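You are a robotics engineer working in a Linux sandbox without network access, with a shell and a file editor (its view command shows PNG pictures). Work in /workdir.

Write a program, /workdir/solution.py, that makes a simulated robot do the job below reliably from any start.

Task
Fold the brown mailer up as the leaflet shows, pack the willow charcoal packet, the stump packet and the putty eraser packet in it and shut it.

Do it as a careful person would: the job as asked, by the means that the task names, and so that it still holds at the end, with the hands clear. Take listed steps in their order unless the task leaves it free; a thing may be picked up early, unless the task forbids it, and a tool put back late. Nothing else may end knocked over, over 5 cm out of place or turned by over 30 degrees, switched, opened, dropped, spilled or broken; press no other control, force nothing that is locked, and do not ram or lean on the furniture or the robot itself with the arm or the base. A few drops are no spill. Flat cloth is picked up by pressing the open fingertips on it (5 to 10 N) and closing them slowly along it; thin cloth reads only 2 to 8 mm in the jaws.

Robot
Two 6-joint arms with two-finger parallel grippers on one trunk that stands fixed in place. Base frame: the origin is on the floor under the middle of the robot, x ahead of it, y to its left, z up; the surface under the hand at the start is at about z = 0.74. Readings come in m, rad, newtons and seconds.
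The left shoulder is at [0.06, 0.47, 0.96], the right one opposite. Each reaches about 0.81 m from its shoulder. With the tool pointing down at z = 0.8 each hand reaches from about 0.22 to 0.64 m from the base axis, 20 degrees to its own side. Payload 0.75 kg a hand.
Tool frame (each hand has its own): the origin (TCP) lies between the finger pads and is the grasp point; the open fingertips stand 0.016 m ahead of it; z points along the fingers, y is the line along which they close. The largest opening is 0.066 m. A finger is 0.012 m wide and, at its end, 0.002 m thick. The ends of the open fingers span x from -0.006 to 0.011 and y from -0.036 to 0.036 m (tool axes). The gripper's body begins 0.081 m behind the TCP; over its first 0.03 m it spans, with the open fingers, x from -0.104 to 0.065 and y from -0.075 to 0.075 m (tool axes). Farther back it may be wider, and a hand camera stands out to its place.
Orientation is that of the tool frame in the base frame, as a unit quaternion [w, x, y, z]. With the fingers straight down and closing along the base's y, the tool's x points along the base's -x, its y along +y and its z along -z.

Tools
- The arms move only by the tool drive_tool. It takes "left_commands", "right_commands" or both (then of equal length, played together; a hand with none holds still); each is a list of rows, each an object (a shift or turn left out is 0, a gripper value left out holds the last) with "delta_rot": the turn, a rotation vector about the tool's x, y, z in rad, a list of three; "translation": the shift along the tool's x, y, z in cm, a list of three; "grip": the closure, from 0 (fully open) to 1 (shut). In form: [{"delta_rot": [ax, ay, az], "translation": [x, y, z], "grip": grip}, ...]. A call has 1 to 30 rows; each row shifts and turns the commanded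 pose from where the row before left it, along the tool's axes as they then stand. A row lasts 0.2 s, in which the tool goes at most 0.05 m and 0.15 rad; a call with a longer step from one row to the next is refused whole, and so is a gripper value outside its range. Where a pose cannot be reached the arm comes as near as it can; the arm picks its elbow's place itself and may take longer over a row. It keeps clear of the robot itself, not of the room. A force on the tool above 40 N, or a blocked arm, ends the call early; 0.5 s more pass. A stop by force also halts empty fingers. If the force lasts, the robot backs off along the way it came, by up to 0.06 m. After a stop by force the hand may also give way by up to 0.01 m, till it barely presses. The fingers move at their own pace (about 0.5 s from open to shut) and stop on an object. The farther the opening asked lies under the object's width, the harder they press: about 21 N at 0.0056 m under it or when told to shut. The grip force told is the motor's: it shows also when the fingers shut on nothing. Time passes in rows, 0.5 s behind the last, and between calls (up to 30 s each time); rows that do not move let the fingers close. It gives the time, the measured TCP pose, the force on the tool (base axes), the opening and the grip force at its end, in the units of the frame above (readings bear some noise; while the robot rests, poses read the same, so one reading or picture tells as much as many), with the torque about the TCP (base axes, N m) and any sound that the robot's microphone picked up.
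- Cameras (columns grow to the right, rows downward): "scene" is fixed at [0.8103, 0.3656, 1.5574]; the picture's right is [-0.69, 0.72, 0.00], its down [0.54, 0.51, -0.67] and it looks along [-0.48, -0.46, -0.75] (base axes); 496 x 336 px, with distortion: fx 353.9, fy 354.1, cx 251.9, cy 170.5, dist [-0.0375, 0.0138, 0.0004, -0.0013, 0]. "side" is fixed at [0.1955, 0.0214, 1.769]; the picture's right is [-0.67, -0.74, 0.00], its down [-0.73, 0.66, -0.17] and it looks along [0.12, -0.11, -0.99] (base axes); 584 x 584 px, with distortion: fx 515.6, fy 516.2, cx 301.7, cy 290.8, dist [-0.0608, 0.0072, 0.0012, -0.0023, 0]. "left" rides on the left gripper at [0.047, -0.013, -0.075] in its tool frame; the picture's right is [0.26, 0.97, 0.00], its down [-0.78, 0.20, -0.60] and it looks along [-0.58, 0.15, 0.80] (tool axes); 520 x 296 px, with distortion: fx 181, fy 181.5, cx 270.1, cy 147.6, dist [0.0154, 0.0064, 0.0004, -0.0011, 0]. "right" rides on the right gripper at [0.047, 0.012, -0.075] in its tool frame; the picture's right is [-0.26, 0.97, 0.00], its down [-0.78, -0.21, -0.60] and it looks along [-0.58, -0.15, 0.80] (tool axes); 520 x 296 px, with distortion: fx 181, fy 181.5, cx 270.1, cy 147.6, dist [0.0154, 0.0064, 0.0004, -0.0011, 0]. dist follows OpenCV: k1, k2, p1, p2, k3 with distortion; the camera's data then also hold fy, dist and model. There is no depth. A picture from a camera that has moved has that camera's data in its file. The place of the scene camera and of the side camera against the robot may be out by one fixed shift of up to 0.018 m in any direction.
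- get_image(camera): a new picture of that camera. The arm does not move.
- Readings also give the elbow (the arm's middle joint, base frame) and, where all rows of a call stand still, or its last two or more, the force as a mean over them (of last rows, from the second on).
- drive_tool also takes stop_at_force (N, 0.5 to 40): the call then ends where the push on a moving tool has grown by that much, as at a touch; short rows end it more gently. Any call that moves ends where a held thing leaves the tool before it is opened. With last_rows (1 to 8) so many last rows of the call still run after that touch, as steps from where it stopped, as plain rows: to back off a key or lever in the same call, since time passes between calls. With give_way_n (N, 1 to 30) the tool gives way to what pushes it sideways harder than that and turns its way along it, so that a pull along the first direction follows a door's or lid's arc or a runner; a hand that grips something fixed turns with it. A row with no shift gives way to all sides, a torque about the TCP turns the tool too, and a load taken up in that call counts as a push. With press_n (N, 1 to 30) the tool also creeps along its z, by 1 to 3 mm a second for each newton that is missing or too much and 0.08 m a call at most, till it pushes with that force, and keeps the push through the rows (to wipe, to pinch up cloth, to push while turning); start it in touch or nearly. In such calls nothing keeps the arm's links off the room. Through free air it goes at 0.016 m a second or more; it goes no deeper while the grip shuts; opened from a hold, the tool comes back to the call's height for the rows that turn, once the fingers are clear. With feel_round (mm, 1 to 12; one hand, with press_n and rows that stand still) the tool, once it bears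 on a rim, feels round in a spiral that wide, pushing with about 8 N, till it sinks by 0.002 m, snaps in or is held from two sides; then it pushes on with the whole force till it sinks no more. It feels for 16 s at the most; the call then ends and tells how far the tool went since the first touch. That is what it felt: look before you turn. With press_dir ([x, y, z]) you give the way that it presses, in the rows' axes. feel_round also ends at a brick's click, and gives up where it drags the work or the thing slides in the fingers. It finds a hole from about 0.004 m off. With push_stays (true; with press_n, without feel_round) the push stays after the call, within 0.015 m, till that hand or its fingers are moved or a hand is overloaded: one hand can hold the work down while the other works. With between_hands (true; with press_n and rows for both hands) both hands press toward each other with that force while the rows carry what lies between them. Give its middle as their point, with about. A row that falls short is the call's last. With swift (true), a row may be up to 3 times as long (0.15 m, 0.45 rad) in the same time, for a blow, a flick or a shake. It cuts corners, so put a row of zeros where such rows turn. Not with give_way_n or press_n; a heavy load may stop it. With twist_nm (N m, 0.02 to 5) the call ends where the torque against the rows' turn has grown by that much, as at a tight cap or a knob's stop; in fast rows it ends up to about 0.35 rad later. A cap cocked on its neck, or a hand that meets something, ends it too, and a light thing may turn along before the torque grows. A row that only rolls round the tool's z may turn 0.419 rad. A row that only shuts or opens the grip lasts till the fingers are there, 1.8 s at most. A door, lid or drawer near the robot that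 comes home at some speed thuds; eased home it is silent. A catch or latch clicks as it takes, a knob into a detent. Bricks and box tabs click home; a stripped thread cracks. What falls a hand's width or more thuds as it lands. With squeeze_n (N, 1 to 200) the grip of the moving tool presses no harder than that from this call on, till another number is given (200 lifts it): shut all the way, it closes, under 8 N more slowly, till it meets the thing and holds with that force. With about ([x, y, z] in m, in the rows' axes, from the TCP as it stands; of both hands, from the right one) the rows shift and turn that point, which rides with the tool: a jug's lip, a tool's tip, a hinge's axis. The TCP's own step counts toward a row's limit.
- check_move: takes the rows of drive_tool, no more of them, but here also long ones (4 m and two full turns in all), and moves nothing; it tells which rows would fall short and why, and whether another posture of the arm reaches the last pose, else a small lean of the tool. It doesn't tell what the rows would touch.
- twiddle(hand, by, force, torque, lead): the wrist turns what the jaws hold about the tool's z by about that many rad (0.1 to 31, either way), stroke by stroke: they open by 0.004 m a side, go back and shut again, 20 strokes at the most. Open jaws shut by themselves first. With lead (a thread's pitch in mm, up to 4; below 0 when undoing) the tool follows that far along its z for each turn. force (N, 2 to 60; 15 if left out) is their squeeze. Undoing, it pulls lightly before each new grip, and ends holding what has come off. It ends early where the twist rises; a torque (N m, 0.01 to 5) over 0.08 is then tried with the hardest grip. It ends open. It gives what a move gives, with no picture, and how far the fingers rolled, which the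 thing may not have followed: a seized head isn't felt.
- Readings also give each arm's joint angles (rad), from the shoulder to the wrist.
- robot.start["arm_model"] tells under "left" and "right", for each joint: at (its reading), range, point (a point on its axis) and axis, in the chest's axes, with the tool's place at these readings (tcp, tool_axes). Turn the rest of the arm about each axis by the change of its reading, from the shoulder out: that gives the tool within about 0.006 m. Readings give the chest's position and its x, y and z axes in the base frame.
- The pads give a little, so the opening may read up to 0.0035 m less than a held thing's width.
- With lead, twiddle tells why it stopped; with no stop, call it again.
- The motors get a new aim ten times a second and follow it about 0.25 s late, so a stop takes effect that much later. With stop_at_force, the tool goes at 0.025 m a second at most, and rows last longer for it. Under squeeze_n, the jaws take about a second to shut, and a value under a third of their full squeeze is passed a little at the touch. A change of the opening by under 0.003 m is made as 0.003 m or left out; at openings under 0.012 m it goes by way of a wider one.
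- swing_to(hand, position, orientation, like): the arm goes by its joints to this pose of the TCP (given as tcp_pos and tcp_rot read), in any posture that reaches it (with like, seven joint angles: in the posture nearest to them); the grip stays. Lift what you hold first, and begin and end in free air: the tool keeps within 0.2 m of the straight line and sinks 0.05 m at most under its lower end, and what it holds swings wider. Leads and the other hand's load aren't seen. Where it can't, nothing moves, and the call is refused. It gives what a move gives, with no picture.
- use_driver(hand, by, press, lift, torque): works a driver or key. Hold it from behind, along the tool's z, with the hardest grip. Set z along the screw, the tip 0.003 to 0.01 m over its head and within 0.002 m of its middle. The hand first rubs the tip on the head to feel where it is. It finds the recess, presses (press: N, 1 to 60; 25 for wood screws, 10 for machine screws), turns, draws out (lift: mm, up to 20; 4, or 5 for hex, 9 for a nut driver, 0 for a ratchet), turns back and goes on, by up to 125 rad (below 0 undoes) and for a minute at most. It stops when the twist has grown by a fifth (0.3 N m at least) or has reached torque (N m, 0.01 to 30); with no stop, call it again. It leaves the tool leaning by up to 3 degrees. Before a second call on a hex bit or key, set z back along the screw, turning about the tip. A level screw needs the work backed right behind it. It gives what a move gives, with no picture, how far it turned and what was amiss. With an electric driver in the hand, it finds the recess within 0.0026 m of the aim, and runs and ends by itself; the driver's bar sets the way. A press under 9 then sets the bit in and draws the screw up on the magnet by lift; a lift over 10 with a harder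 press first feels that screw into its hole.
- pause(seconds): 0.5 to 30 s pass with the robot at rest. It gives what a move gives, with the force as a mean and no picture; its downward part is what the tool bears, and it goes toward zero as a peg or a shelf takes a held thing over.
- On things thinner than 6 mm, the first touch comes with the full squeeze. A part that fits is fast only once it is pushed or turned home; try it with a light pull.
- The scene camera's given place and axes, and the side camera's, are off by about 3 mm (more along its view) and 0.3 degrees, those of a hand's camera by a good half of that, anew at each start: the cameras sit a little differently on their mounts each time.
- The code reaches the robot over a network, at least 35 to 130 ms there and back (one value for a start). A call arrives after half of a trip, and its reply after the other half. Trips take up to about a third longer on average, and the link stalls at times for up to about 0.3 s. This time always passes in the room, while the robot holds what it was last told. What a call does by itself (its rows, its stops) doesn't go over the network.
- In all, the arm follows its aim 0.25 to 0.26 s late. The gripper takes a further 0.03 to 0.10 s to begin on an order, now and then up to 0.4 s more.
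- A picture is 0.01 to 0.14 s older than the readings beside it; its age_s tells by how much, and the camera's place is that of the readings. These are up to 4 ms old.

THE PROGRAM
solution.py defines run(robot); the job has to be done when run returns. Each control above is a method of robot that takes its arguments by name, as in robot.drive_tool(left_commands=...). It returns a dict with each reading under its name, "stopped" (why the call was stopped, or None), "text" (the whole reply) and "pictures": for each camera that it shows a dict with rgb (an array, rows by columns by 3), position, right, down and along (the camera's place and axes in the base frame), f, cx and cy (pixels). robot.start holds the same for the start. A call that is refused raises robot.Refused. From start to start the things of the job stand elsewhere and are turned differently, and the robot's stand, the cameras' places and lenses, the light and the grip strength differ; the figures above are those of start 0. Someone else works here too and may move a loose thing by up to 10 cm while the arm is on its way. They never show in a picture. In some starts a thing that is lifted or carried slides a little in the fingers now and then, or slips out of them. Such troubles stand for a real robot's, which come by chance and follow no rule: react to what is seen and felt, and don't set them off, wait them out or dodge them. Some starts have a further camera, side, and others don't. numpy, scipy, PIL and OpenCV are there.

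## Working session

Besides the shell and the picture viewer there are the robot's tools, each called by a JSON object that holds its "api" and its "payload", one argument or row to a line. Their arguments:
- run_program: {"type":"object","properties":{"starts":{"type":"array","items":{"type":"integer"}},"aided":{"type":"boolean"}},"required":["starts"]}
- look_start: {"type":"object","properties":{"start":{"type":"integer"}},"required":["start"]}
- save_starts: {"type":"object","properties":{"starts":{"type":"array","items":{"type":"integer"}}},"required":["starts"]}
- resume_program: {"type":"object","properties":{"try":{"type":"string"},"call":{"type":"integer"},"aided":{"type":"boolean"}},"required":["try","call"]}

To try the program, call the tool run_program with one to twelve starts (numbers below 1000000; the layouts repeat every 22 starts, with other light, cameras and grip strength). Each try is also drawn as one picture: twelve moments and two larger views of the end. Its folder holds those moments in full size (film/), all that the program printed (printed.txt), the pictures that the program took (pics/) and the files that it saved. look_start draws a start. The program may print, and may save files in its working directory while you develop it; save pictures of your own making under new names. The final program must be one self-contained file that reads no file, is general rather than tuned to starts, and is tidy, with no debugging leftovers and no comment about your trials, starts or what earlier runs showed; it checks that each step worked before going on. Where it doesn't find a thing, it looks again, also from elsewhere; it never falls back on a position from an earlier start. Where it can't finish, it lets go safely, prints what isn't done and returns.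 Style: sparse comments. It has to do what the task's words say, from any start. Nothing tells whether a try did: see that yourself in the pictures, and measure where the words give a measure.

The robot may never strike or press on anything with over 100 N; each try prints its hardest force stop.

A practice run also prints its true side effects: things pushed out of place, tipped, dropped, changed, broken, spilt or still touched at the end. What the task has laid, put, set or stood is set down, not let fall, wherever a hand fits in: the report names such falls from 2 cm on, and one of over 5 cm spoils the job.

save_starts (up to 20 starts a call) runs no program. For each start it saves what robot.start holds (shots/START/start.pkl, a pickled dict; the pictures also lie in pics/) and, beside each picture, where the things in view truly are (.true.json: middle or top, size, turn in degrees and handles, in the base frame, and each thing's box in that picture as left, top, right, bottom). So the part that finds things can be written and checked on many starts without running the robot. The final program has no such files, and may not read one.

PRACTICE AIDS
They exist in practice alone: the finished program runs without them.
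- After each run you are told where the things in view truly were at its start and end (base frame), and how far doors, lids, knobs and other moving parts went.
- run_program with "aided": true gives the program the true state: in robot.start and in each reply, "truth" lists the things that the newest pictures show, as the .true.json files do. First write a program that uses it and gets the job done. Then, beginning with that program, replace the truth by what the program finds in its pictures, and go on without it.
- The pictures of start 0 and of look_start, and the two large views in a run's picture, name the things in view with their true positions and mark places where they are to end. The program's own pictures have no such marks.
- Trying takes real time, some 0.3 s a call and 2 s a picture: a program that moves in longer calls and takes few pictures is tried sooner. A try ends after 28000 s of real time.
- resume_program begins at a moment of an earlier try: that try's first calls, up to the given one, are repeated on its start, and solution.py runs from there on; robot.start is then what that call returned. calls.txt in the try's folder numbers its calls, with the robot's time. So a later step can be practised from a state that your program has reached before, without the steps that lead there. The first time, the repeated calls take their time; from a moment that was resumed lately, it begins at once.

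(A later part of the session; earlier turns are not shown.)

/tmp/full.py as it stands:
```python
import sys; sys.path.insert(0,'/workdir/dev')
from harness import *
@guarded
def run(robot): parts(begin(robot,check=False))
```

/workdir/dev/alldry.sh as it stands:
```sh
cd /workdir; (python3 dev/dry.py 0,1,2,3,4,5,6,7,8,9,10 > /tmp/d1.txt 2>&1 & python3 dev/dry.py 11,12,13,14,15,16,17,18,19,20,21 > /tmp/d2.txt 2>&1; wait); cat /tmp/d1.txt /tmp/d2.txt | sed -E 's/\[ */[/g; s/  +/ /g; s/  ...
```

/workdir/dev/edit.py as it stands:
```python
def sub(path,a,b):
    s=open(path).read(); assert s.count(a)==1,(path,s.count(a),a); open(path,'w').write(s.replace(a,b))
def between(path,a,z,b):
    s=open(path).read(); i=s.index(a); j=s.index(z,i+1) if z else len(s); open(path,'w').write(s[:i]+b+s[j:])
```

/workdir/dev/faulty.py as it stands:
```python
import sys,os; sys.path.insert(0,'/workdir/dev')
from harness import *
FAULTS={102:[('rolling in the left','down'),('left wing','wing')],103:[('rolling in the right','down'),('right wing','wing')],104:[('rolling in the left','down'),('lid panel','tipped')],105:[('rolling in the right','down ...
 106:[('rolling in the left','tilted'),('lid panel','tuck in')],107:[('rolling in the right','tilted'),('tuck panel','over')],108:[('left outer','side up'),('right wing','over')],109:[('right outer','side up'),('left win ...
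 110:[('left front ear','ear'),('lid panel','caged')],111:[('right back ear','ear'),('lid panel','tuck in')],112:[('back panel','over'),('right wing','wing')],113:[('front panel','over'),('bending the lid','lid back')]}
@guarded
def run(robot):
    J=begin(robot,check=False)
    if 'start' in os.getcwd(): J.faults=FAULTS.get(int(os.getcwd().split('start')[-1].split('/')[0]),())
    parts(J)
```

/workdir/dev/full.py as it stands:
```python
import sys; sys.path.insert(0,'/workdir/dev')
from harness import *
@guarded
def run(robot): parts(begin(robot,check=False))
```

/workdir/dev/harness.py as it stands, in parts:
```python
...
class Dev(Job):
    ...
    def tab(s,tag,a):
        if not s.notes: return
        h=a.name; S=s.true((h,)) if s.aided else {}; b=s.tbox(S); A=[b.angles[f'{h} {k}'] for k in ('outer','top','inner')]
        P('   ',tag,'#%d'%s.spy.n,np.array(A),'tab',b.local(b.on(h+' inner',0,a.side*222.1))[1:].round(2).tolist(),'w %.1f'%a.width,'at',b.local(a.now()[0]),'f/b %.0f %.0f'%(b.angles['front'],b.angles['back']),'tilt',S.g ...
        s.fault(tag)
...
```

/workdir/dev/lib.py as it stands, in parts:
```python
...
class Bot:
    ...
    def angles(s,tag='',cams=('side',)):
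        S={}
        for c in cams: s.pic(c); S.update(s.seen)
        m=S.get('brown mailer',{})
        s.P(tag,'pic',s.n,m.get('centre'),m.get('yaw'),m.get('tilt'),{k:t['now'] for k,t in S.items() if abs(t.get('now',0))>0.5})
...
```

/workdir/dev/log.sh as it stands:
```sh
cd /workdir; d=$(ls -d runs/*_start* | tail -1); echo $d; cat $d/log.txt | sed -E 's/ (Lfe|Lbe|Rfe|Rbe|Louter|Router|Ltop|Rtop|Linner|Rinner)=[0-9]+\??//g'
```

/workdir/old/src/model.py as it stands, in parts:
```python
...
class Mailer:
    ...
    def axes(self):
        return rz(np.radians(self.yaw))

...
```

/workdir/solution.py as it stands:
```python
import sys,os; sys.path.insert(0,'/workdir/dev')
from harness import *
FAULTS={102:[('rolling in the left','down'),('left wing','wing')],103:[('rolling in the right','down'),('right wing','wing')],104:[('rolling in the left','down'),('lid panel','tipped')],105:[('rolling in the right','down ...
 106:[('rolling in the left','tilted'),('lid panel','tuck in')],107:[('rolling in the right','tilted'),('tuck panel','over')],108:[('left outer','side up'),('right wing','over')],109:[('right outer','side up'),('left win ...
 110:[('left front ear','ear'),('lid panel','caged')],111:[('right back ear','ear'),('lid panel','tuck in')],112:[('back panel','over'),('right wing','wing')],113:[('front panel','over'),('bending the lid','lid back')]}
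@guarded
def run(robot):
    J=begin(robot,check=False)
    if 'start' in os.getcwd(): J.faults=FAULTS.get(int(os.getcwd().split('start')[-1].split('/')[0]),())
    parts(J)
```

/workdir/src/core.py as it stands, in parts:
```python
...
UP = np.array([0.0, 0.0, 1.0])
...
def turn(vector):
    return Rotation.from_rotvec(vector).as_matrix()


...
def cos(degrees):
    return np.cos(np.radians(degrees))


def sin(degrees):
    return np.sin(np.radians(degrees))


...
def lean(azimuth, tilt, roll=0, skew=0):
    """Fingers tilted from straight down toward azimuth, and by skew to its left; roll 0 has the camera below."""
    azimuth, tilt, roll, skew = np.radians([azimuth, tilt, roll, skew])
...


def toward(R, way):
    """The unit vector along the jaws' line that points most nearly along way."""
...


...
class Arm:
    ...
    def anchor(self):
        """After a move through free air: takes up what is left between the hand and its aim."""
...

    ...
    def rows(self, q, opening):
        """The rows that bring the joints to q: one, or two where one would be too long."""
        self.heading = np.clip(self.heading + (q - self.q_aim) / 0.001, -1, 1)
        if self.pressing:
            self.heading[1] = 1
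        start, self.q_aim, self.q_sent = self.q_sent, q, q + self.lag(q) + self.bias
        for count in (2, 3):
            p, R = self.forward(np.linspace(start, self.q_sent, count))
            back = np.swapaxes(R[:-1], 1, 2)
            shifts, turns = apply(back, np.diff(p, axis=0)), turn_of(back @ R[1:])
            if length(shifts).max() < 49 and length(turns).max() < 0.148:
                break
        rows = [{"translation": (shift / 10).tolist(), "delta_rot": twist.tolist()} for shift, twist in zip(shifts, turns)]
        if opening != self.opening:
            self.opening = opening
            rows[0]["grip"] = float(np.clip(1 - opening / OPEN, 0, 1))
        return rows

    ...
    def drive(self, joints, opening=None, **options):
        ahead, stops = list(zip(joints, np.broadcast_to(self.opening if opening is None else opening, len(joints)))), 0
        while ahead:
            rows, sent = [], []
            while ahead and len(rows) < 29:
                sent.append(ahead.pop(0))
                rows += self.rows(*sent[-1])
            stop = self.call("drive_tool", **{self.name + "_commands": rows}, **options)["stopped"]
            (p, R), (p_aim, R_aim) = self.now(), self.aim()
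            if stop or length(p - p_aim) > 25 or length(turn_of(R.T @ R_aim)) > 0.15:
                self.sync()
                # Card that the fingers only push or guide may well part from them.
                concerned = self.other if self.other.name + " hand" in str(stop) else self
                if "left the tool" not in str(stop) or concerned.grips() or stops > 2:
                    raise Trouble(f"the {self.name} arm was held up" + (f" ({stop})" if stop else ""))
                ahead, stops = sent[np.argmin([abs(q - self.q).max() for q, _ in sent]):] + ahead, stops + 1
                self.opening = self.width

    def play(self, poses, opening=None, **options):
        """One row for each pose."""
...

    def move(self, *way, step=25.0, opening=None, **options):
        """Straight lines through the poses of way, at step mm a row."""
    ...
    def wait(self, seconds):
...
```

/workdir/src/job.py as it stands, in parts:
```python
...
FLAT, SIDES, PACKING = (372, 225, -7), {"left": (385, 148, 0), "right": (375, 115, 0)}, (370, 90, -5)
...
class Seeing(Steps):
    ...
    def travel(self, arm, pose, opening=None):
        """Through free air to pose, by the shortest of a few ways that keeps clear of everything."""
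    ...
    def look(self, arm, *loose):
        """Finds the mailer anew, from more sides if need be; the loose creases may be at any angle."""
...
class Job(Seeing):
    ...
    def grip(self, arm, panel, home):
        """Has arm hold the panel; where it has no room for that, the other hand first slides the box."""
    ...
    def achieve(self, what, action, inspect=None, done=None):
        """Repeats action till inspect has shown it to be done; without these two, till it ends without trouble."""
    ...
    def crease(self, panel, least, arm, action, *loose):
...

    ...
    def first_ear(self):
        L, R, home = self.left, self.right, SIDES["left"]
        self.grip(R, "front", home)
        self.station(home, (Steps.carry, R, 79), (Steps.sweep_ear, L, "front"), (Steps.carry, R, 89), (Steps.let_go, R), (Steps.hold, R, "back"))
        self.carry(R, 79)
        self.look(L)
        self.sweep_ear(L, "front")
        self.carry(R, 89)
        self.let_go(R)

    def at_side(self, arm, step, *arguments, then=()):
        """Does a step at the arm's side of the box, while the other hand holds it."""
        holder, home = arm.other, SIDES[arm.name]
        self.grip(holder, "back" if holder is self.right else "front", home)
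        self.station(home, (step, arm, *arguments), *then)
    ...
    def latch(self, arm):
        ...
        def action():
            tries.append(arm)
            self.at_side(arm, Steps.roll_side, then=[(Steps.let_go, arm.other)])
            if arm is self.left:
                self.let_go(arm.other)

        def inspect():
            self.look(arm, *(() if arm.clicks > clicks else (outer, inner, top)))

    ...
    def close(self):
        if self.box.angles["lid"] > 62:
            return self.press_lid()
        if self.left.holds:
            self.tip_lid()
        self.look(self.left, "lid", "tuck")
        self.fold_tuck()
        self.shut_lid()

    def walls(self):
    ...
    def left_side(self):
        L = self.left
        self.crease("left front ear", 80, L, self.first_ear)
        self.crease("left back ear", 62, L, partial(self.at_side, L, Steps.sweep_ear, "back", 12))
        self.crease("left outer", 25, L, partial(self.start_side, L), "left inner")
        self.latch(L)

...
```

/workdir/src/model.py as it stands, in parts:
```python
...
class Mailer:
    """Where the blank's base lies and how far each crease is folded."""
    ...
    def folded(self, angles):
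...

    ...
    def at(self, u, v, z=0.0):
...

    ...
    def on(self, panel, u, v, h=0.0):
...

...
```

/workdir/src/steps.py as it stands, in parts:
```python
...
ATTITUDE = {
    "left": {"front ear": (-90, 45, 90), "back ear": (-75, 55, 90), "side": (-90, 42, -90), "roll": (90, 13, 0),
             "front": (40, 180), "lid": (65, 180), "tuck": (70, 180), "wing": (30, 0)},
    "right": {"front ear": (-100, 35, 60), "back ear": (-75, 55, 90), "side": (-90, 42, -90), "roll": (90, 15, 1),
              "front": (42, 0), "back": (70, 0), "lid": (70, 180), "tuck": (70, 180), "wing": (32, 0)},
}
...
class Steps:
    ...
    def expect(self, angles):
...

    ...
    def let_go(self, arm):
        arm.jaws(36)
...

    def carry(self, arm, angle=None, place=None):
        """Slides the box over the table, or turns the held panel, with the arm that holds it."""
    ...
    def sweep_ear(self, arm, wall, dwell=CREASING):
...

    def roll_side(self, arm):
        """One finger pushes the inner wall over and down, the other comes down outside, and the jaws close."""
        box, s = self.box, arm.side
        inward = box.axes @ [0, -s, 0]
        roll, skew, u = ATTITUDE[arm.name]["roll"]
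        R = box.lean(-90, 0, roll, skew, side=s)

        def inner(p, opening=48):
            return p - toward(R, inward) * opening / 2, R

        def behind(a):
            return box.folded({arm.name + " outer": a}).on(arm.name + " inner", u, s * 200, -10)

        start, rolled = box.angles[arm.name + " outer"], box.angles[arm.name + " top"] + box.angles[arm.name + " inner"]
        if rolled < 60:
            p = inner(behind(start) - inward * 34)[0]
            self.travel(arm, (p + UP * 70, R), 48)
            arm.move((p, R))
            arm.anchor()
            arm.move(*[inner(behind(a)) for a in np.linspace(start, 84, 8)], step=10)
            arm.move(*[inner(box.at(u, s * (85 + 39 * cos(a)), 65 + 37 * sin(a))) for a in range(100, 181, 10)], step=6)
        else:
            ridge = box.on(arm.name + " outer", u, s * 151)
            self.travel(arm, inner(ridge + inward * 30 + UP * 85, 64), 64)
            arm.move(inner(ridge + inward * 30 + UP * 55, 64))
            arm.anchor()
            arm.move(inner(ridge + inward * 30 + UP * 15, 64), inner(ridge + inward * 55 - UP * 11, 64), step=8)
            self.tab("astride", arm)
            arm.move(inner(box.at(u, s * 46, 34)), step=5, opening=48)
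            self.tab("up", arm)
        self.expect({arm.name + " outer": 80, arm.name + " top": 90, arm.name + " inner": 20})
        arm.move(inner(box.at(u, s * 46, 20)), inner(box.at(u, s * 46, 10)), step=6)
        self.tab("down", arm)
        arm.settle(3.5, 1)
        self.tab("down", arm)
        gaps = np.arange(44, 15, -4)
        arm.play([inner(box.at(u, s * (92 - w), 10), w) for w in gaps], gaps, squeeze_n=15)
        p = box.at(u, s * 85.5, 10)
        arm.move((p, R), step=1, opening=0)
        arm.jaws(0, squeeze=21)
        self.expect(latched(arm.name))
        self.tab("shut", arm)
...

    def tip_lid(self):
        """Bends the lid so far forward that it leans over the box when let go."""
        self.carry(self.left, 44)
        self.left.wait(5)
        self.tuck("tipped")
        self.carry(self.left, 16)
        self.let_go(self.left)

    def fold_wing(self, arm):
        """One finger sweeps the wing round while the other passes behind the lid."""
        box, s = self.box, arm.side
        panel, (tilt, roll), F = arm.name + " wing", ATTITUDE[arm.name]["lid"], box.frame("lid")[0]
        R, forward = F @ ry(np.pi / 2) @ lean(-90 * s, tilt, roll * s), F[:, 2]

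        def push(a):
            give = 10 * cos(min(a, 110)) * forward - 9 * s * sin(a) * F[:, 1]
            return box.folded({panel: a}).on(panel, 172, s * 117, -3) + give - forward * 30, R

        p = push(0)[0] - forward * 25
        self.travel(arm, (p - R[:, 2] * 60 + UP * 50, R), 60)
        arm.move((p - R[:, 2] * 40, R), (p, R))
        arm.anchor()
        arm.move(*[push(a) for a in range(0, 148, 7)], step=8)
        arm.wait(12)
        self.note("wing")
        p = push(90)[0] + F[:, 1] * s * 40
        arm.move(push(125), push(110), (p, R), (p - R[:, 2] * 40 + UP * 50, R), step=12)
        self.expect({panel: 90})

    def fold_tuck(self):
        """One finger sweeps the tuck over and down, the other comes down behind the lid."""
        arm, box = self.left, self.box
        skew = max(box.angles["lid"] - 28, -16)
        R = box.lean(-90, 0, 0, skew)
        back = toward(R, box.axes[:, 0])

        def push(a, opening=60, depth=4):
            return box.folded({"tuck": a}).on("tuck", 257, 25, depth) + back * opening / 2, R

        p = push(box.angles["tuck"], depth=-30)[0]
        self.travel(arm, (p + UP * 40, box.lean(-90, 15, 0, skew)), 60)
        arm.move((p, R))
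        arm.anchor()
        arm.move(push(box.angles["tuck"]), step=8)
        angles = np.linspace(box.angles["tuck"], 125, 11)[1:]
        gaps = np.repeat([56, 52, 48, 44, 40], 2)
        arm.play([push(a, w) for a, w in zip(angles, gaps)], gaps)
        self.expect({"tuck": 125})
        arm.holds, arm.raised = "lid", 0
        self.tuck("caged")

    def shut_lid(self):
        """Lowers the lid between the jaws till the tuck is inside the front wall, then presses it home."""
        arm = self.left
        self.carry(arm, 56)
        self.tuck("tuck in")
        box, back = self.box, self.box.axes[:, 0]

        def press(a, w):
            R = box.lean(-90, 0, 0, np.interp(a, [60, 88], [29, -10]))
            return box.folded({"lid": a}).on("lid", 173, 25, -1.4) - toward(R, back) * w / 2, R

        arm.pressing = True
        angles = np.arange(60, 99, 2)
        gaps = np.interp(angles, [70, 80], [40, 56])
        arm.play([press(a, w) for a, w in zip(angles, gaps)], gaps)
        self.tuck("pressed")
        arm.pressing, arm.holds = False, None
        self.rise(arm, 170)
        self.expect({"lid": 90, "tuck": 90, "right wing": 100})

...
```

```bash
cd /workdir; for s in 108; do echo "=== $s"; grep -A16 -m1 "FAULT" runs/099_start$s/log.txt | sed -E 's/\[ */[/g; s/  +/ /g' | grep -v -E "^(located|station| call)" | cut -c1-200; done; echo === 106;  grep -A40 "FAULT ('lid" runs/099_start106/log.txt | sed -E 's/\[ */[/g; s/  +/ /g' | grep -v -E "^(located|station| call)" | cut -c1-170; echo === 111; grep -B4 -A5 "TROUBLE.*stump" runs/099_start111/log.txt | sed -E 's/\[ */[/g; s/  +/ /g' | cut -c1-250;  echo === 112; grep -B3 -A5 "TROUBLE.*lid panel" runs/099_start112/log.txt | sed -E 's/\[ */[/g; s/  +/ /g' | cut -c1-250; echo === 107; grep -B4 -A4 "TROUBLE.*stump"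 runs/099_start107/log.txt | sed -E 's/\[ */[/g; s/  +/ /g' | cut -c1-250
```

```text
=== 108
FAULT ('left outer', 'side up')
TROUBLE #207 folding the left outer panel | Trouble('injected') ['start_side:293', 'at_side:290', 'raise_side:226', 'note:110', 'fault:137']
look l #219 t464 (390 201 -12.6) Louter=42 Linner=2 ag 0.78 | z -0 tilt 0 err [-0.1 -1.1 0.1] Rfe+3
look l #229 t480 (363 166 -0.3) ag 0.82 | z 1 tilt 0 err [-0.1 -1.6 -0.1] Rfe+3
 down #236 [87.7 69.8 72.8] tab [43.62, 17.68] w 48.3 at [-5.1 67.5 9.9] f/b 87 67 tilt 0 
 down #238 [87.8 69.9 74.2] tab [44.89, 16.54] w 48.3 at [-5.4 68.7 8.3] f/b 87 67 tilt 0 
 shut #242 [90.3 60.5 119.1] tab [81.88, 3.69] w 8.4 at [-5.5 86. 9.4] f/b 87 66 tilt 1 
 tilted #245 [90.4 59.3 120.2] tab [81.83, 3.8] w 10.3 at [-4.9 87. 10.2] f/b 87 66 tilt 1 
 open #247 [90. 54.1 117.6] tab [73.51, 5.04] w 24.3 at [-5.4 85.6 10.4] f/b 87 66 tilt 1 
 pressed #251 [64.8 40.6 76. ] tab [49.3, 63.4] w 4.6 at [3.1 69.3 67. ] f/b 87 68 tilt 0 
look l #263 t536 (360 169 0.5) Louter=51 Linner=10 Ltop=86 ag 0.53 | z -0 tilt 0 err [-0.1 0.3 0.1] back+25
TROUBLE #268 rolling in the left wall | Trouble('the right hand did not get hold of the back') ['action:317', 'at_side:288', 'grip:201', 'hold:161', 'clasp:46']
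 state (375 194 -1.4) front=87 back=62 Lfe=90 Lbe=95 Louter=51? Ltop=86? Linner=10? Rfe=-9 Rbe=-3 | l [-116.4 31.2 297.1] w 66.1 | r [38.1 -93.3 45.6] w 0.0
=== 106
FAULT ('lid panel', 'tuck in')
TROUBLE #614 folding the lid panel | Trouble('injected') ['close:436', 'shut_lid:403', 'tuck:130', 'fault:137']
look l #623 t1148 (322 127 -14.8) lid=22 ag 0.67 | z -0 tilt 0 err [-0.9 -0.7 0.1] tuck+34 Ltop+4
look l #630 t1156 (322 127 -14.6) lid=22 tuck=70 ag 0.78 | z -0 tilt 0 err [-0.8 -0.9 0.2] Ltop+4
 tuck caged (339 121 -15.7) back=90 lid=36 tuck=113 z -0 tilt 0 | l [177.6 25.1 -0.4] [203.9 24.5 29.7] w 40.0 | r [342. -105.4 15. ] [307.2 -137.2 -30.9] w 65.9
 tuck tuck in (341 122 -14.9) back=91 lid=56 tuck=108 z -0 tilt 0 | l [185.2 25.5 -0.6] [204.6 24.5 35.5] w 41.0 | r [334.7 -105.6 -65.3] [286.2 -138.2 -95.7] w 65.9
TROUBLE #643 folding the lid panel | Trouble('the left arm was held up (stopped in row 18 (left hand): the force on the tool passed its limit at 40 N (the readings are fr
 state (340 122 -14.9) front=88 back=88 lid=60 tuck=99 Lfe=89 Lbe=89 Lwing=93 Louter=90 Ltop=90 Linner=90 Rfe=89? Rbe=89? Rwing=88 Router=90? Rtop=94 Rinner=85? | l [-31.
look l #654 t1183 (336 124 -13.2) lid=28 ag 0.67 | z -0 tilt 0 err [-0.9 -0.8 0.2] tuck+33 Ltop+4
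look l #661 t1192 (336 124 -13.2) lid=27 tuck=69 ag 0.79 | z -0 tilt 0 err [-1. -0.8 0.2] Ltop+4
 tuck caged (359 119 -15.6) back=90 lid=45 tuck=102 z -0 tilt 0 | l [181.2 24.9 -1.8] [210.8 23.3 27. ] w 41.3 | r [355.8 -108.1 -8.2] [313.8 -140.1 -47.7] w 65.9
 tuck tuck in (361 119 -16.4) back=91 lid=66 tuck=92 z -0 tilt 0 | l [191. 23.4 -1.5] [215.7 21.4 28.5] w 39.0 | r [335. -110.4 -96.5] [281.2 -141.7 -118. ] w 65.9
 tuck pressed (357 121 -14.8) back=91 lid=87 tuck=42 z -0 tilt 0 | l [191. 22.9 -1.2] [245.2 20.8 -7.8] w 54.6 | r [285.5 -108.1 -168.5] [228.4 -140.9 -169.4] w 65.9
look l #684 t1217 (353 123 -12.7) lid=50 ag 0.66 | z -0 tilt 0 err [-0.8 -0.6 0.2] tuck+35 Ltop+4 Linner-5 Rwing+12
look l #691 t1226 (352 123 -12.8) lid=50 tuck=54 ag 0.80 | z -0 tilt 0 err [-1.1 -0.5 0.1] Ltop+4 Rwing+12
 tuck caged (375 119 -20.6) back=90 lid=63 tuck=90 z -0 tilt 0 | l [190.6 20.2 -1.5] [216.9 15.5 28.2] w 40.0 | r [346.4 -123.7 -78.4] [292.2 -150.6 -104.4] w 65.9
 tuck tuck in (378 119 -21.7) back=90 lid=68 tuck=87 z -0 tilt 0 | l [193.5 19.4 -2.3] [218.5 14.1 28.1] w 39.7 | r [339.3 -127.1 -96.7] [282.7 -152.9 -118.6] w 65.9
 tuck pressed (374 121 -20.0) back=91 lid=87 tuck=39 z -0 tilt 0 | l [193.1 18.9 -1.5] [246.4 12.1 -7.8] w 54.1 | r [290.6 -124.1 -168.5] [230.8 -151.7 -169.4] w 65.9
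look l #714 t1251 (372 122 -19.6) lid=53 ag 0.62 | z -0 tilt 0 err [-0.9 -0.5 0.1] tuck+36 Ltop+4 Linner-5 Rwing+12
look l #721 t1260 (372 122 -19.8) lid=53 tuck=54 ag 0.81 | z -0 tilt 0 err [-1.4 -0.3 -0.1] Ltop+4 Rwing+12
 tuck caged (393 115 -27.7) back=90 lid=66 tuck=89 z -0 tilt 0 | l [191.6 21.1 -1.6] [217.5 16.2 28.1] w 39.8 | r [344.1 -142.3 -87.1] [286.3 -161.5 -112.2] w 65.9
 tuck tuck in (395 114 -29.0) back=90 lid=68 tuck=85 z -0 tilt 0 | l [194.6 20.8 -1.9] [219.4 15.3 28.3] w 39.5 | r [340. -145.2 -96.1] [280.9 -163.1 -119.1] w 65.9
 tuck pressed (392 117 -27.3) back=91 lid=87 tuck=42 z -0 tilt 0 | l [192.9 20. -1.3] [246.2 12.5 -7.5] w 54.2 | r [292. -142.2 -167.7] [229.1 -161.9 -169. ] w 65.9
look l #744 t1285 (390 117 -26.6) lid=54 ag 0.66 | z -0 tilt 0 err [-0.6 -0.5 0.1] tuck+36 Ltop+4 Linner-5 Rwing+12
TROUBLE #745 folding the lid panel | Trouble('it did not work in several tries') ['lid:472', 'crease:246', 'achieve:243']
 state (390 118 -26.8) front=90? back=90? lid=52 tuck=55 Lfe=89? Lbe=90 Lwing=93 Louter=90 Ltop=90 Linner=90 Rfe=90 Rbe=89? Rwing=88 Router=90 Rtop=94 Rinner=86 | l [22.1
=== 111
 down #381 (368 111 0.5) Rinner=92 tips [-1.8 4.4 15.6] w 38.9 err [1.3 3.7 5.8] F [8.7, 15.9, 8.5] packet [1.2 -0.4 -4.6] tilt 0
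look r #387 t798 (366 109 -0.5) ag 0.80 | z -0 tilt 0 err [-0.5 0. -0.2] Rtop+7 Rinner-7
spot willow charcoal 0.75 [366. 114. 88.3] 2.80 0.75 [366. 114. 88.3] 2.80
 err [0.8 0.1 -1.5 -0.2] local [-0.1 4.9 0. ]
TROUBLE #389 packing the stump packet | Trouble('the right arm was held up') ['<lambda>:398', 'transfer:368', 'find_packet:158', 'view:74', 'travel:55', 'drive:232']
 state (367 109 -0.3) front=90 back=89 lid=-40? Lfe=90 Lbe=89 Louter=90 Ltop=94 Linner=85 Rfe=89 Rbe=89? Router=90 Rtop=87 Rinner=92 | l [-52.4 36.3 48.1] w 2.4 | r [94.4 -295. 234.5] w 66.0
look r #399 t810 (367 109 -0.3) ag 0.83 | z -0 tilt 0 err [-0.1 -0. -0.1] Rtop+7
spot stump
spot stump
board [509.9 -150.7 100. ] 0.78
=== 112
look l #559 t1105 (366 108 0.0) lid=-9 tuck=64 ag 0.85 | z -0 tilt 0 err [0.2 -1.3 0.3] tuck-3 Rtop+5
 tuck caged (366 109 -0.2) back=90 lid=-8 tuck=131 z -0 tilt 0 | l [184.7 24.9 -8.3] [190.3 24.5 31.7] w 40.3 | r [322.9 -142.6 98.4] [330.8 -142.3 33.1] w 65.8
 tuck tuck in (366 112 0.3) back=91 lid=53 tuck=127 z -0 tilt 0 | l [183.7 24.8 -1.5] [187.5 25.2 38.3] w 40.0 | r [300.5 -145.6 -136.4] [246.7 -145.8 -174.3] w 65.8
TROUBLE #571 folding the lid panel | Trouble('drive_tool was refused: row 1 steps farther than a row can; nothing moved') ['close:436', 'shut_lid:413', 'play:241', 'drive:225', 'call:118']
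 state (366 112 0.3) front=90 back=91 lid=53 tuck=127 Lfe=90 Lbe=90 Lwing=94 Louter=90 Ltop=94 Linner=85 Rfe=89? Rbe=89? Rwing=92 Router=90? Rtop=94? Rinner=85? | l [-18.1 25. 91.4] w 40.0 | r [13.2 -145.7 283.6] w 65.8
located 2 0.69 0.20
look l #582 t1129 (364 111 -0.2) lid=14 ag 0.69 | z -0 tilt 0 err [-0.3 -1.1 -0. ] tuck+30 Rtop+5
located 2 0.83 0.18 0.77
look l #589 t1138 (364 111 -0.0) lid=14 tuck=73 ag 0.83 | z -0 tilt 0 err [-0.2 -1.2 0.1] Rtop+5 Rinner-6
=== 107
station [382.9 87.8 -0.8] 20.32
spot stump 1.00 [394.9 -260.3 75.9] 18
 err [2.7 -0.4 0.5 0. ] local [16.6 -347.9 0. ]
spot stump
TROUBLE #414 packing the stump packet | Trouble('the stump packet is not where it was') ['<lambda>:398', 'transfer:380']
 state (382 86 -0.2) front=90 back=89 lid=-39? Lfe=90 Lbe=89 Louter=90 Ltop=90 Linner=89 Rfe=90 Rbe=89? Router=90 Rtop=80 Rinner=99 | l [-52.4 38.4 47.9] w 2.6 | r [21.3 -348.6 56.2] w 58.1
look r #426 t860 (383 89 -0.7) ag 0.79 | z -0 tilt 0 err [1.1 1.7 -0.2] Ltop+4 Linner-4 Rtop+14 Rinner-14
spot stump
spot stump
```

```bash
cd /workdir; for f in runs/098_start*/log.txt runs/099_start{107,109,111,112,113}/log.txt; do echo -n "${f:5:12} "; grep -B1 -A1 "tuck caged" $f | grep -v "^--" | sed -E 's/\[ */[/g; s/  +/ /g; s/look l #[0-9]+ t[0-9]+//; s/ ag .*//; s/ z -?[0-9]+ tilt 0//; s/\| r .*//; s/tuck (caged|tuck in)//; s/back=9.//; s/\| l .*//' | tr '\n' ';'; echo; done; grep -A12 "TROUBLE.*stump" runs/099_start107/log.txt | tail -8 | sed -E 's/\[ */[/g; s/  +/ /g' | cut -c1-150; cat src/plan.py
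```

```text
098_start100  (367 93 -10.3) lid=13 tuck=65;  (374 92 -10.8)  lid=21 tuck=124 ;  (377 93 -10.6)  lid=57 tuck=122 ;
098_start101  (348 78 -9.0) lid=9 tuck=68;  (352 77 -9.0)  lid=13 tuck=123 ;  (353 77 -8.1)  lid=53 tuck=124 ;
098_start90/  (379 90 -11.2) lid=17 tuck=62;  (390 87 -11.7)  lid=26 tuck=123 ;  (393 87 -11.4)  lid=61 tuck=118 ;
098_start91/  (365 106 -0.9) lid=16 tuck=62;  (378 103 -1.1)  lid=26 tuck=120 ;  (383 107 0.1)  lid=61 tuck=112 ;
098_start92/  (371 95 -9.6) lid=14 tuck=64;  (377 94 -10.0)  lid=24 tuck=129 ;  (379 97 -8.6)  lid=62 tuck=124 ;
098_start93/  (364 111 -0.6) lid=13 tuck=65;  (372 111 -1.2)  lid=21 tuck=125 ;  (374 114 -0.4)  lid=59 tuck=123 ;
098_start94/  (370 93 -12.0) lid=10 tuck=68;  (373 91 -12.1)  lid=14 tuck=126 ;  (374 91 -11.4)  lid=54 tuck=127 ;
098_start95/  (370 91 -1.0) lid=14 tuck=60;  (383 89 -1.7)  lid=25 tuck=116 ;  (384 90 -1.0)  lid=58 tuck=114 ;
098_start96/  (378 93 -0.6) lid=15 tuck=63;  (386 93 -1.0)  lid=23 tuck=123 ;  (389 95 0.3)  lid=60 tuck=120 ;
098_start97/  (395 88 -2.3) lid=15 tuck=62;  (403 88 -2.2)  lid=22 tuck=124 ;  (407 88 -2.0)  lid=58 tuck=124 ;
098_start98/  (387 95 -8.1) lid=16 tuck=63;  (397 93 -8.5)  lid=26 tuck=122 ;  (400 93 -8.5)  lid=60 tuck=113 ;
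098_start99/  (372 94 -8.8) lid=17 tuck=65;  (381 92 -9.4)  lid=26 tuck=121 ;  (384 92 -9.2)  lid=59 tuck=117 ;
099_start107  (389 87 -3.6) lid=10 tuck=68;  (393 86 -4.2)  lid=15 tuck=128 ;  (395 88 -4.0)  lid=55 tuck=129 ;
099_start109  (360 113 -8.0) lid=10 tuck=65;  (359 114 -8.1)  lid=15 tuck=134 ;  (364 116 -7.4)  lid=58 tuck=129 ;
099_start111  (372 105 0.0) lid=15 tuck=64;  (383 103 -0.7)  lid=24 tuck=123 ;  (384 105 -0.4)  lid=61 tuck=119 ; (382 105 -0.2) lid=25 tuck=71;  (401 102 -0.5)  lid=40 tuck=109 ;  (407 104 -0.0)  lid=58 tuck=107 ;
099_start112  (366 108 0.0) lid=-9 tuck=64;  (366 109 -0.2)  lid=-8 tuck=131 ;  (366 112 0.3)  lid=53 tuck=127 ; (364 111 -0.0) lid=14 tuck=73;  (375 111 -0.7)  lid=24 tuck=127 ;  (377 113 0.2)  lid=61 tuck=122 ;
099_start113  (357 106 -3.1) lid=15 tuck=62;  (365 104 -3.5)  lid=24 tuck=125 ;  (367 106 -2.9)  lid=60 tuck=122 ;
board [394. -260.8 75.5] 0.71
spot stump 0.99 [455.9 -276.3 80.5] 18
 err [4.6 -0.8 0.1 0. ] local [77.9 -364.2 0. ]
grasp 1 22 15
station [382.5 88.8 -0.7] 19.68
look r #441 t878 (386 88 -0.9) ag 0.75 | z -0 tilt 0 err [1.2 1.5 -0.4] Ltop+4 Linner-4 Rtop+14 Rinner-14
spot stump 1.00 [454.4 -275.7 80.3] 18
 err [3.1 -0.2 -0.1 0. ] local [74.7 -362.5 0. ]
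from steps import *


def outside(gaps):
    return length(np.maximum(gaps, 0)) + np.minimum(gaps.max(-1), 0)


def placed(points, places):
    """Points about the origin, turned and shifted to each of the places."""
    return points @ rz(-np.radians(places[:, 2])) + (places * [1, 1, 0])[:, None]


def thinned(points, cell=12):
    return points[np.unique(np.round(points / cell), axis=0, return_index=True)[1]]


class Room:
    """What the hands and the card have to keep off: the robot's platform, the leaflet, the board with its packets."""

    def __init__(self):
        self.near, self.far, self.board = 190.0, 648.0, None

    def measure(self, blank):
        x = blank.edges()[:, 0]
        self.near, self.far = x.min(), max(self.far, x.min() + 450, x.max() + 25)

    def gap(self, points):
        x, z = points[..., 0], points[..., 2]
        gap = np.minimum(outside(np.stack([x - 185, z - 833], -1)), self.far + 0.68 * np.maximum(z - TABLE - 28, 0) - x)
        if self.board is None:
            return gap
        local = abs((points - [*self.board[:2], TABLE]) @ rz(np.radians(self.board[2])))
        return np.min([gap, outside(local - [70, 130, 18]), outside(local - [58, 105, 34])], 0)


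class Ghost:
    """Stands in for an arm while steps are rehearsed, and notes its poses."""

    def __init__(self, arm, box):
        self.arm, self.name, self.side, self.width, self.softness = arm, arm.name, arm.side, 50.0, arm.softness
        self.opening, self.holds, self.raised, self.load = arm.opening, arm.holds, arm.raised, arm.load
        self.poses, self.openings, self.legs = [], [], []
        if arm.holds:
            p, R = arm.aim()
            self.move((box.local(p) + UP * TABLE, box.axes.T @ R))

    def play(self, poses, opening=None, **_):
        self.openings += list(np.broadcast_to(self.opening if opening is None else opening, len(poses)))
        self.poses += poses
        self.opening = self.openings[-1]

    def move(self, *way, opening=None, **_):
        self.play(list(way), opening)

    def jaws(self, opening, **_):
        self.opening = opening

    def aim(self):
        return self.poses[-1]

    def solve(self, *_):
        return None, 0

    def rest(self, *_):
        pass

    now, anchor, settle, wait = aim, rest, rest, rest

    def slack(self, places):
        p, R = map(np.array, zip(*self.poses))
        q, slack = self.arm.solve(placed(p, places), rz(np.radians(places[:, 2]))[:, None] @ R)
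        jumps = abs(np.diff(q, axis=1, prepend=q[:, :1])).max(2)
        jumps[:, self.legs] = 0
        return np.where(jumps.max(1) > 2.5, -50, slack.min(1))

    def can_carry(self, places):
        """Whether the arm can take what it holds through these places."""
        p, R = self.poses[0]
        q, slack = self.arm.solve(placed(p[None], places)[:, 0], rz(np.radians(places[:, 2])) @ R)
        return slack.min() >= min(slack[0], 0) and abs(np.diff(q, axis=0)).max() < 1

    def sweep(self):
        return np.vstack([self.arm.hand(w) @ R.T + p for (p, R), w in zip(self.poses, self.openings)])


class Rehearsal(Steps):
    """Goes through steps with the mailer at the origin and without moving, to tell where there is room for them."""

    def __init__(self, job, script):
        self.left, self.right = Ghost(job.left, job.box), Ghost(job.right, job.box)
        self.left.other, self.right.other = self.right, self.left
        self.room, self.box, self.fixed = job.room, job.box.moved((0, 0, 0)), job.fixed
        self.edges = thinned(self.box.edges())
        self.card = self.edges[(self.edges[:, 2] < TABLE + 50) | (self.edges[:, 0] > 150)]
        self.rests = np.array([(-51, -88, 0), (-51, 88, 0) if self.box.angles["front"] > 60 else (-96, 133, 0)])
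        for step, *arguments in script:
            step(self, *[getattr(self, a.name) if isinstance(a, Arm) else a for a in arguments])

    def travel(self, arm, pose, opening=None):
        arm.legs.append(len(arm.poses))
        arm.move(pose, opening=opening)

    def clasp(self, arm, panel):
        arm.holds, arm.raised = panel, 0

    def margins(self, places, card=np.zeros((0, 3))):
        ghosts = [ghost for ghost in (self.left, self.right) if ghost.poses]
        margins = np.min([ghost.slack(places) for ghost in ghosts], 0)
        hands = thinned(np.vstack([ghost.sweep() for ghost in ghosts]))
        points = np.vstack([hands[(hands[:, 2] < 870) | (hands[:, 0] > 180)], card])
        for i in np.nonzero(margins > -5)[0]:
            margins[i] = min(margins[i], self.room.gap(placed(points, places[i:i + 1])).min())
        return margins

    def best_place(self, start, home, avoid=None):
        """A place near home that has room for the steps, keeps the card off the points to avoid and can be reached from start."""
        places = np.vstack([start, grid(np.arange(320, 461, 14.0), np.arange(40, 311, 18), np.arange(-35, 22, 7))])
        margins = np.minimum(self.margins(places, self.card), placed(self.rests, places)[..., 0].min(1) - self.room.near + 20)
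        if avoid is not None:
            gaps = cKDTree(avoid).query(placed(self.edges, places), distance_upper_bound=45)[0]
            margins = np.minimum(margins, gaps.min(1) - 20)
        worth = np.minimum(margins, 15) - length((places - home) * [1, 1, 4]) / 16
        worth[0] += 3
        holder = self.left if self.left.arm.holds else self.right
        for i in np.argsort(-worth):
            way = np.linspace(start, places[i], 9)
            gaps = self.room.gap(placed(self.card, way)).min(1)
            if gaps.min() >= min(gaps[0], gaps[-1], 12) - 2 and holder.can_carry(way):
                return places[i], margins[i]
```

```bash
cd /workdir; python3 - <<'E'
import sys; sys.path.insert(0,'dev')
from edit import *
S='src/steps.py'; J='src/job.py'; C='src/core.py'
sub(C,'"""The rows that bring the joints to q: one, or two where one would be too long."""','"""The rows that bring the joints to q: one, or up to four where one would be too long."""')
sub(C,'for count in (2, 3):','for count in range(2, 6):')
sub(C,'len(rows) < 29','len(rows) < 27')
between(S,'    def roll_side(self, arm):','        arm.move(inner(box.at(u, s * 46, 20))','''    def roll_side(self, arm):
        """One finger pushes the inner wall over and down, the other comes down outside, and the jaws close."""
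        box, s = self.box, arm.side
        inward = box.axes @ [0, -s, 0]
        roll, skew, u = ATTITUDE[arm.name]["roll"]
        R, panels = box.lean(-90, 0, roll, skew, side=s), [f"{arm.name} {panel}" for panel in ("outer", "top", "inner")]
        start, top, slope = box.angles[panels[0]], box.angles[panels[1]], sum(box.angles[panel] for panel in panels)

        def inner(p, opening=48):
            return p - toward(R, inward) * opening / 2, R

        def behind(a, slope, v, h):
            return box.folded(dict(zip(panels, (a, top, slope - a - top)))).on(panels[2], u, s * v, -h)

        if slope - start < 45:
            way = [inner(behind(a, slope + a - start, 200, 10)) for a in np.linspace(start, 84, 8)]
            p = way[0][0] - inward * 34
            self.travel(arm, (p + UP * 70, R), 48)
            arm.move((p, R))
            arm.anchor()
            arm.move(*way, step=10)
            arm.move(*[inner(box.at(u, s * (85 + 39 * cos(a)), 65 + 37 * sin(a))) for a in range(100, 181, 10)], step=6)
        else:
            way = [inner(behind(a, b, 194, 0), 64) for a, b in np.linspace((start, min(slope, 200)), (90, 200), 10)]
            p = way[0][0] - inward * 12 + UP * 18
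            self.travel(arm, (p + UP * 50, R), 64)
            arm.move((p, R))
            arm.anchor()
            arm.move(*way, step=6)
            self.tab("astride", arm)
            arm.move(inner(box.at(u, s * 46, 34)), step=5, opening=48)
            self.tab("up", arm)
        self.expect(dict(zip(panels, (55, 60, 20))))
''')
between(S,'    def tip_lid(self):','    def fold_wing','''    def tip_lid(self):
        """Bends the lid so far forward that it stays upright when let go."""
        self.carry(self.left, 30)
        self.left.wait(5)
        self.tuck("tipped")
        self.carry(self.left, 6)
        self.let_go(self.left)

''')
between(S,'    def fold_tuck(self):','        box, back = self.box, self.box.axes[:, 0]','''    def cage(self, lid, tuck, opening, depth=4):
        """The left hand's pose with one fingertip on the tuck and the other behind the lid."""
        R = self.box.lean(-90, 0, 0, max(lid - 28, -16))
        tip = self.box.folded({"lid": lid, "tuck": tuck}).on("tuck", 257, 25, depth)
        return tip + toward(R, self.box.axes[:, 0]) * opening / 2, R

    def fold_tuck(self):
        """One finger sweeps the tuck over and down, the other comes down behind the lid."""
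        arm, lid, tuck = self.left, self.box.angles["lid"], self.box.angles["tuck"]
        p, R = self.cage(lid, tuck, 60, -30)
        self.travel(arm, (p + UP * 40, turn(np.radians(-15) * self.box.axes[:, 0]) @ R), 60)
        arm.move((p, R))
        arm.anchor()
        arm.move(self.cage(lid, tuck, 60), step=8)
        gaps = np.repeat([56, 52, 48, 44, 40], 2)
        arm.play([self.cage(lid, a, w) for a, w in zip(np.linspace(tuck, 125, 11)[1:], gaps)], gaps)
        self.expect({"tuck": 125})
        arm.holds, arm.raised = "lid", 0
        self.tuck("caged")

    def shut_lid(self):
        """Lowers the lid between the jaws till the tuck is inside the front wall, then presses it home."""
        arm = self.left
        arm.move(*[self.cage(a, 125, 40) for a in np.linspace(self.box.angles["lid"], 57, 9)], step=10)
        self.tuck("tuck in")
''')
sub(J,'''        self.sweep_ear(L, "front")
        self.carry(R, 89)
        self.let_go(R)
''','''        self.sweep_ear(L, "front")

    def stand_front(self):
        self.grip(self.right, "front", SIDES["left"])
        self.carry(self.right, 89)
        self.let_go(self.right)
        self.look(self.left, "front")
''')
sub(J,'''        self.crease("left back ear", 62''','''        self.achieve("righting the front wall", self.stand_front, lambda: self.look(L, "front"))
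        self.crease("left back ear", 62''')
sub(J,'''            tries.append(arm)
''','''            tries.append(arm)
            if arm is self.left and not self.right.holds:
                self.stand_front()
                self.grip(self.right, "back", SIDES["left"])
                self.carry(self.right, 89)
''')
sub(J,'else (outer, inner, top)))','else (outer, inner, top, *sorted({"front", "back"} - self.fixed))))')
sub(J,'''        self.fold_tuck()
        self.shut_lid()''','''        self.fold_tuck()
        self.look(self.right, "lid", "tuck")
        self.shut_lid()''')
E
python3 - <<'E'
import sys; sys.path.insert(0,'/workdir/src')
from job import *
b=Mailer(0,0,10)
for sk in (-16,0,20): print(np.abs(b.lean(-90,15,0,sk)-turn(np.radians(-15)*b.axes[:,0])@b.lean(-90,0,0,sk)).max())
E
cat dev/dry.py | head -60
```

```text
1.1102230246251565e-16
1.1102230246251565e-16
1.1102230246251565e-16
"kinematic dry run with clearances: python3 dev/dry.py START [script] [-v]"
import sys,os,pickle,runpy,inspect; sys.path[:0]=['/workdir/src','/workdir/dev']
from harness import *
from truth import truth
KD=cKDTree
def boxpts(x,y,z,st=7):
    g=[np.linspace(a,b,max(2,int(abs(b-a)/st)+1)) for a,b in (x,y,z)]; G=np.stack(np.meshgrid(*g,indexing='ij'),-1)
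    m=np.zeros(G.shape[:3],bool); m[[0,-1]]=m[:,[0,-1]]=m[:,:,[0,-1]]=True; return G[m]
def body(side):
    B={'rail':boxpts((-35,25),(-75,75),(-97,-130)),'motor':boxpts((-32,32),(-36,36),(-130,-230),10),'lump':boxpts((-110,-55),(-25,25),(-100,-165)),'cam':boxpts((30,65),(-13*side-18,-13*side+18),(-88,-118))}
    return np.vstack(list(B.values()))-[4,0,0],sum([[k]*len(v) for k,v in B.items()],[])
BODY={'left':body(1),'right':body(-1)}
def fing(w):
    o=[]
    for b in np.r_[0:97:4]:
        x0,x1=-3-0.275*b,11+0.26*b; y0,y1=w/2+0.07*b,w/2+np.interp(b,[0,50,75,97],[2,22,26,30])
        o+=[(x-4,s*y,-b) for x in np.linspace(x0,x1,5) for y in (y0,y1) for s in (1,-1)]
    return np.array(o)
def links(a,q): e,w,_=a.links(q); return np.vstack([np.linspace(a.shoulder,e,15),np.linspace(e,w,20)])
class DryJob(Job):
    @property
    def spy(s): return s.fake
    def report(s,tag,*a):
        if tag not in('survey','located'): s.fake.say.append((tag,*a))
    def snap(s,arm): return None
    def save(s,n): pass
    def free_hands(s): raise RuntimeError('TROUBLE '+s.doing+' '+str(sys.exc_info()[1]))
    def spot_board(s,view): t=s.fake.T['stump packet']; s.room.board=np.array([*(1000*np.array(t['centre'][:2])),t['yaw']]); return s.room.board,1
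    def calibrate(s):
        for arm,att in ((s.left,SURVEY[:-1]),(s.right,SURVEY),(s.left,SURVEY[-1:])):
            s.park(arm.other)
            for az,*r in att: t=s.box.at(40,0); s.view(arm,t,s.outward(arm,t)+az*arm.side,r[0],r[1]*arm.side,r[2])
        s.room.measure(s.box)
    def spot(s,view,name,near=None):
        s.fake.held=PACKETS[name][1][1]
        if near is s.box.place: return np.r_[s.box.at(-3,5)[:2],s.box.yaw+90],CARD+16*len(s.packed)
        t=s.fake.T[name+' packet']; return np.r_[1000*np.array(t['centre'][:2]),t['yaw']],18
def still(views,box,loose,fixed,reach): box.agreement=1; box.doubt=dict.fromkeys(PANELS,1); return box
job.locate=still
class Fake:
    class Refused(Exception): pass
    def __init__(s,i):
        s.start=pickle.load(open(f'/workdir/shots/{i}/start.pkl','rb')); s.T=truth(i); s.held=3; s.t=0; s.rep={}; s.key=None; s.say=[]
    def dry(s,resume):
        J=DryJob(s); J.fake=s; J.box=truth_box({short(k):t for k,t in s.T.items()},None)
        if resume: J.__dict__.update(pickle.load(open('/workdir/runs/'+resume+'.pkl','rb'))[0]); J.left.robot=J.right.robot=s
        s.J=J; s.A={a.name:a for a in (J.left,J.right)}; s.q={h:a.q.copy() for h,a in s.A.items()}; s.w={h:a.opening for h,a in s.A.items()}; s.queue={h:[] for h in s.A}
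        row=getattr(Arm.rows,'orig',Arm.rows)
        def f(a,q,opening): s.queue[a.name].append((q,opening)); return row(a,q,opening)
        f.orig=row; Arm.rows=f; return J
    def out(s):
        o={'text':'click' if any(f.function=='roll_side' for f in inspect.stack(0)) else '','stopped':None,'t':s.t}
        for h,a in s.A.items():
            q=s.q[h]; g=-a.side; o[h+'_joint angles']=[g*q[0],q[1],0,q[2],g*q[3],q[4],g*q[5]]; o[h+'_tcp_pos']=a.forward(q)[0]/1000; o[h+'_contact_force']=[0,0,0]; o[h+'_gripper_width']=max(s.w[h],s.grasp(h))/1000
        return o
    def grasp(s,h):
        st=[f.function for f in inspect.stack(0)]
        return 54 if 'pinch_ear' in st else 6 if 'fold_wing' in st else s.held if 'transfer' in st and 'station' not in st and 'grip' not in st else 3
    def pause(s,seconds): s.t+=seconds; return s.out()
    def cloud(s,h):
```

```bash
cd /workdir; python3 - <<'E'
import sys; sys.path.insert(0,'dev')
from edit import *
between('dev/faulty.py','FAULTS=','@guarded','''FAULTS={114:[('rolling in the left','down'),('lid panel','tipped')],115:[('rolling in the right','down'),('lid panel','caged')],116:[('rolling in the left','down'),('lid panel','tuck in')],117:[('rolling in the right','down'),('lid panel','tuck in')],
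 118:[('left outer','side up'),('lid panel','caged')],119:[('left front ear','ear'),('lid panel','tuck in')],120:[('rolling in the left','shut'),('right wing','wing')],121:[('rolling in the right','shut')]}
''')
E
cp dev/full.py solution.py; bash dev/alldry.sh | cut -c1-130 | grep -v "^start [0-9]* margins[0-9 ]* time"; cp dev/faulty.py solution.py; grep -c . /tmp/d1.txt /tmp/d2.txt
```

```text
 lid close/shut_lid | hand 2 [-6. 25. 93.]
 lid close/shut_lid | hand 2 [-6. 25. 93.]
 lid close/shut_lid | hand 2 [-6. 25. 93.]
 lid close/shut_lid | hand 2 [-6. 25. 93.]
 lid close/shut_lid | hand 2 [-6. 25. 93.]
 right back ear right_ear/sweep_ear | room 5 [401. -99. 778.]
 lid close/shut_lid | hand 2 [-6. 25. 93.]
 lid close/shut_lid | hand 2 [-6. 25. 93.]
 lid close/shut_lid | hand 2 [-6. 25. 93.]
 lid close/shut_lid | hand 2 [-6. 25. 93.]
 lid close/shut_lid | hand 2 [-6. 25. 93.]
 lid close/shut_lid | hand 2 [-6. 25. 93.]
 lid close/shut_lid | hand 2 [-6. 25. 93.]
 lid close/shut_lid | hand 2 [-6. 25. 93.]
 lid close/shut_lid | hand 2 [-6. 25. 93.]
 lid close/shut_lid | hand 2 [-6. 25. 93.]
 lid close/shut_lid | hand 2 [-6. 25. 93.]
 lid close/shut_lid | hand 2 [-6. 25. 93.]
 lid close/shut_lid | hand 2 [-6. 25. 93.]
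 rolling in the left wall roll_side | room 5 [190. 230. 831.]
 rolling in the left wall let_go | room 3 [349. -67. 776.]
 lid close/shut_lid | hand 2 [-6. 25. 93.]
 lid close/shut_lid | hand 2 [-6. 25. 93.]
 lid close/shut_lid | hand 2 [-6. 25. 93.]
 right back ear right_ear/sweep_ear | room 5 [353. -68. 778.]
 lid close/shut_lid | hand 2 [-6. 25. 93.]
/tmp/d1.txt:23
/tmp/d2.txt:25
```

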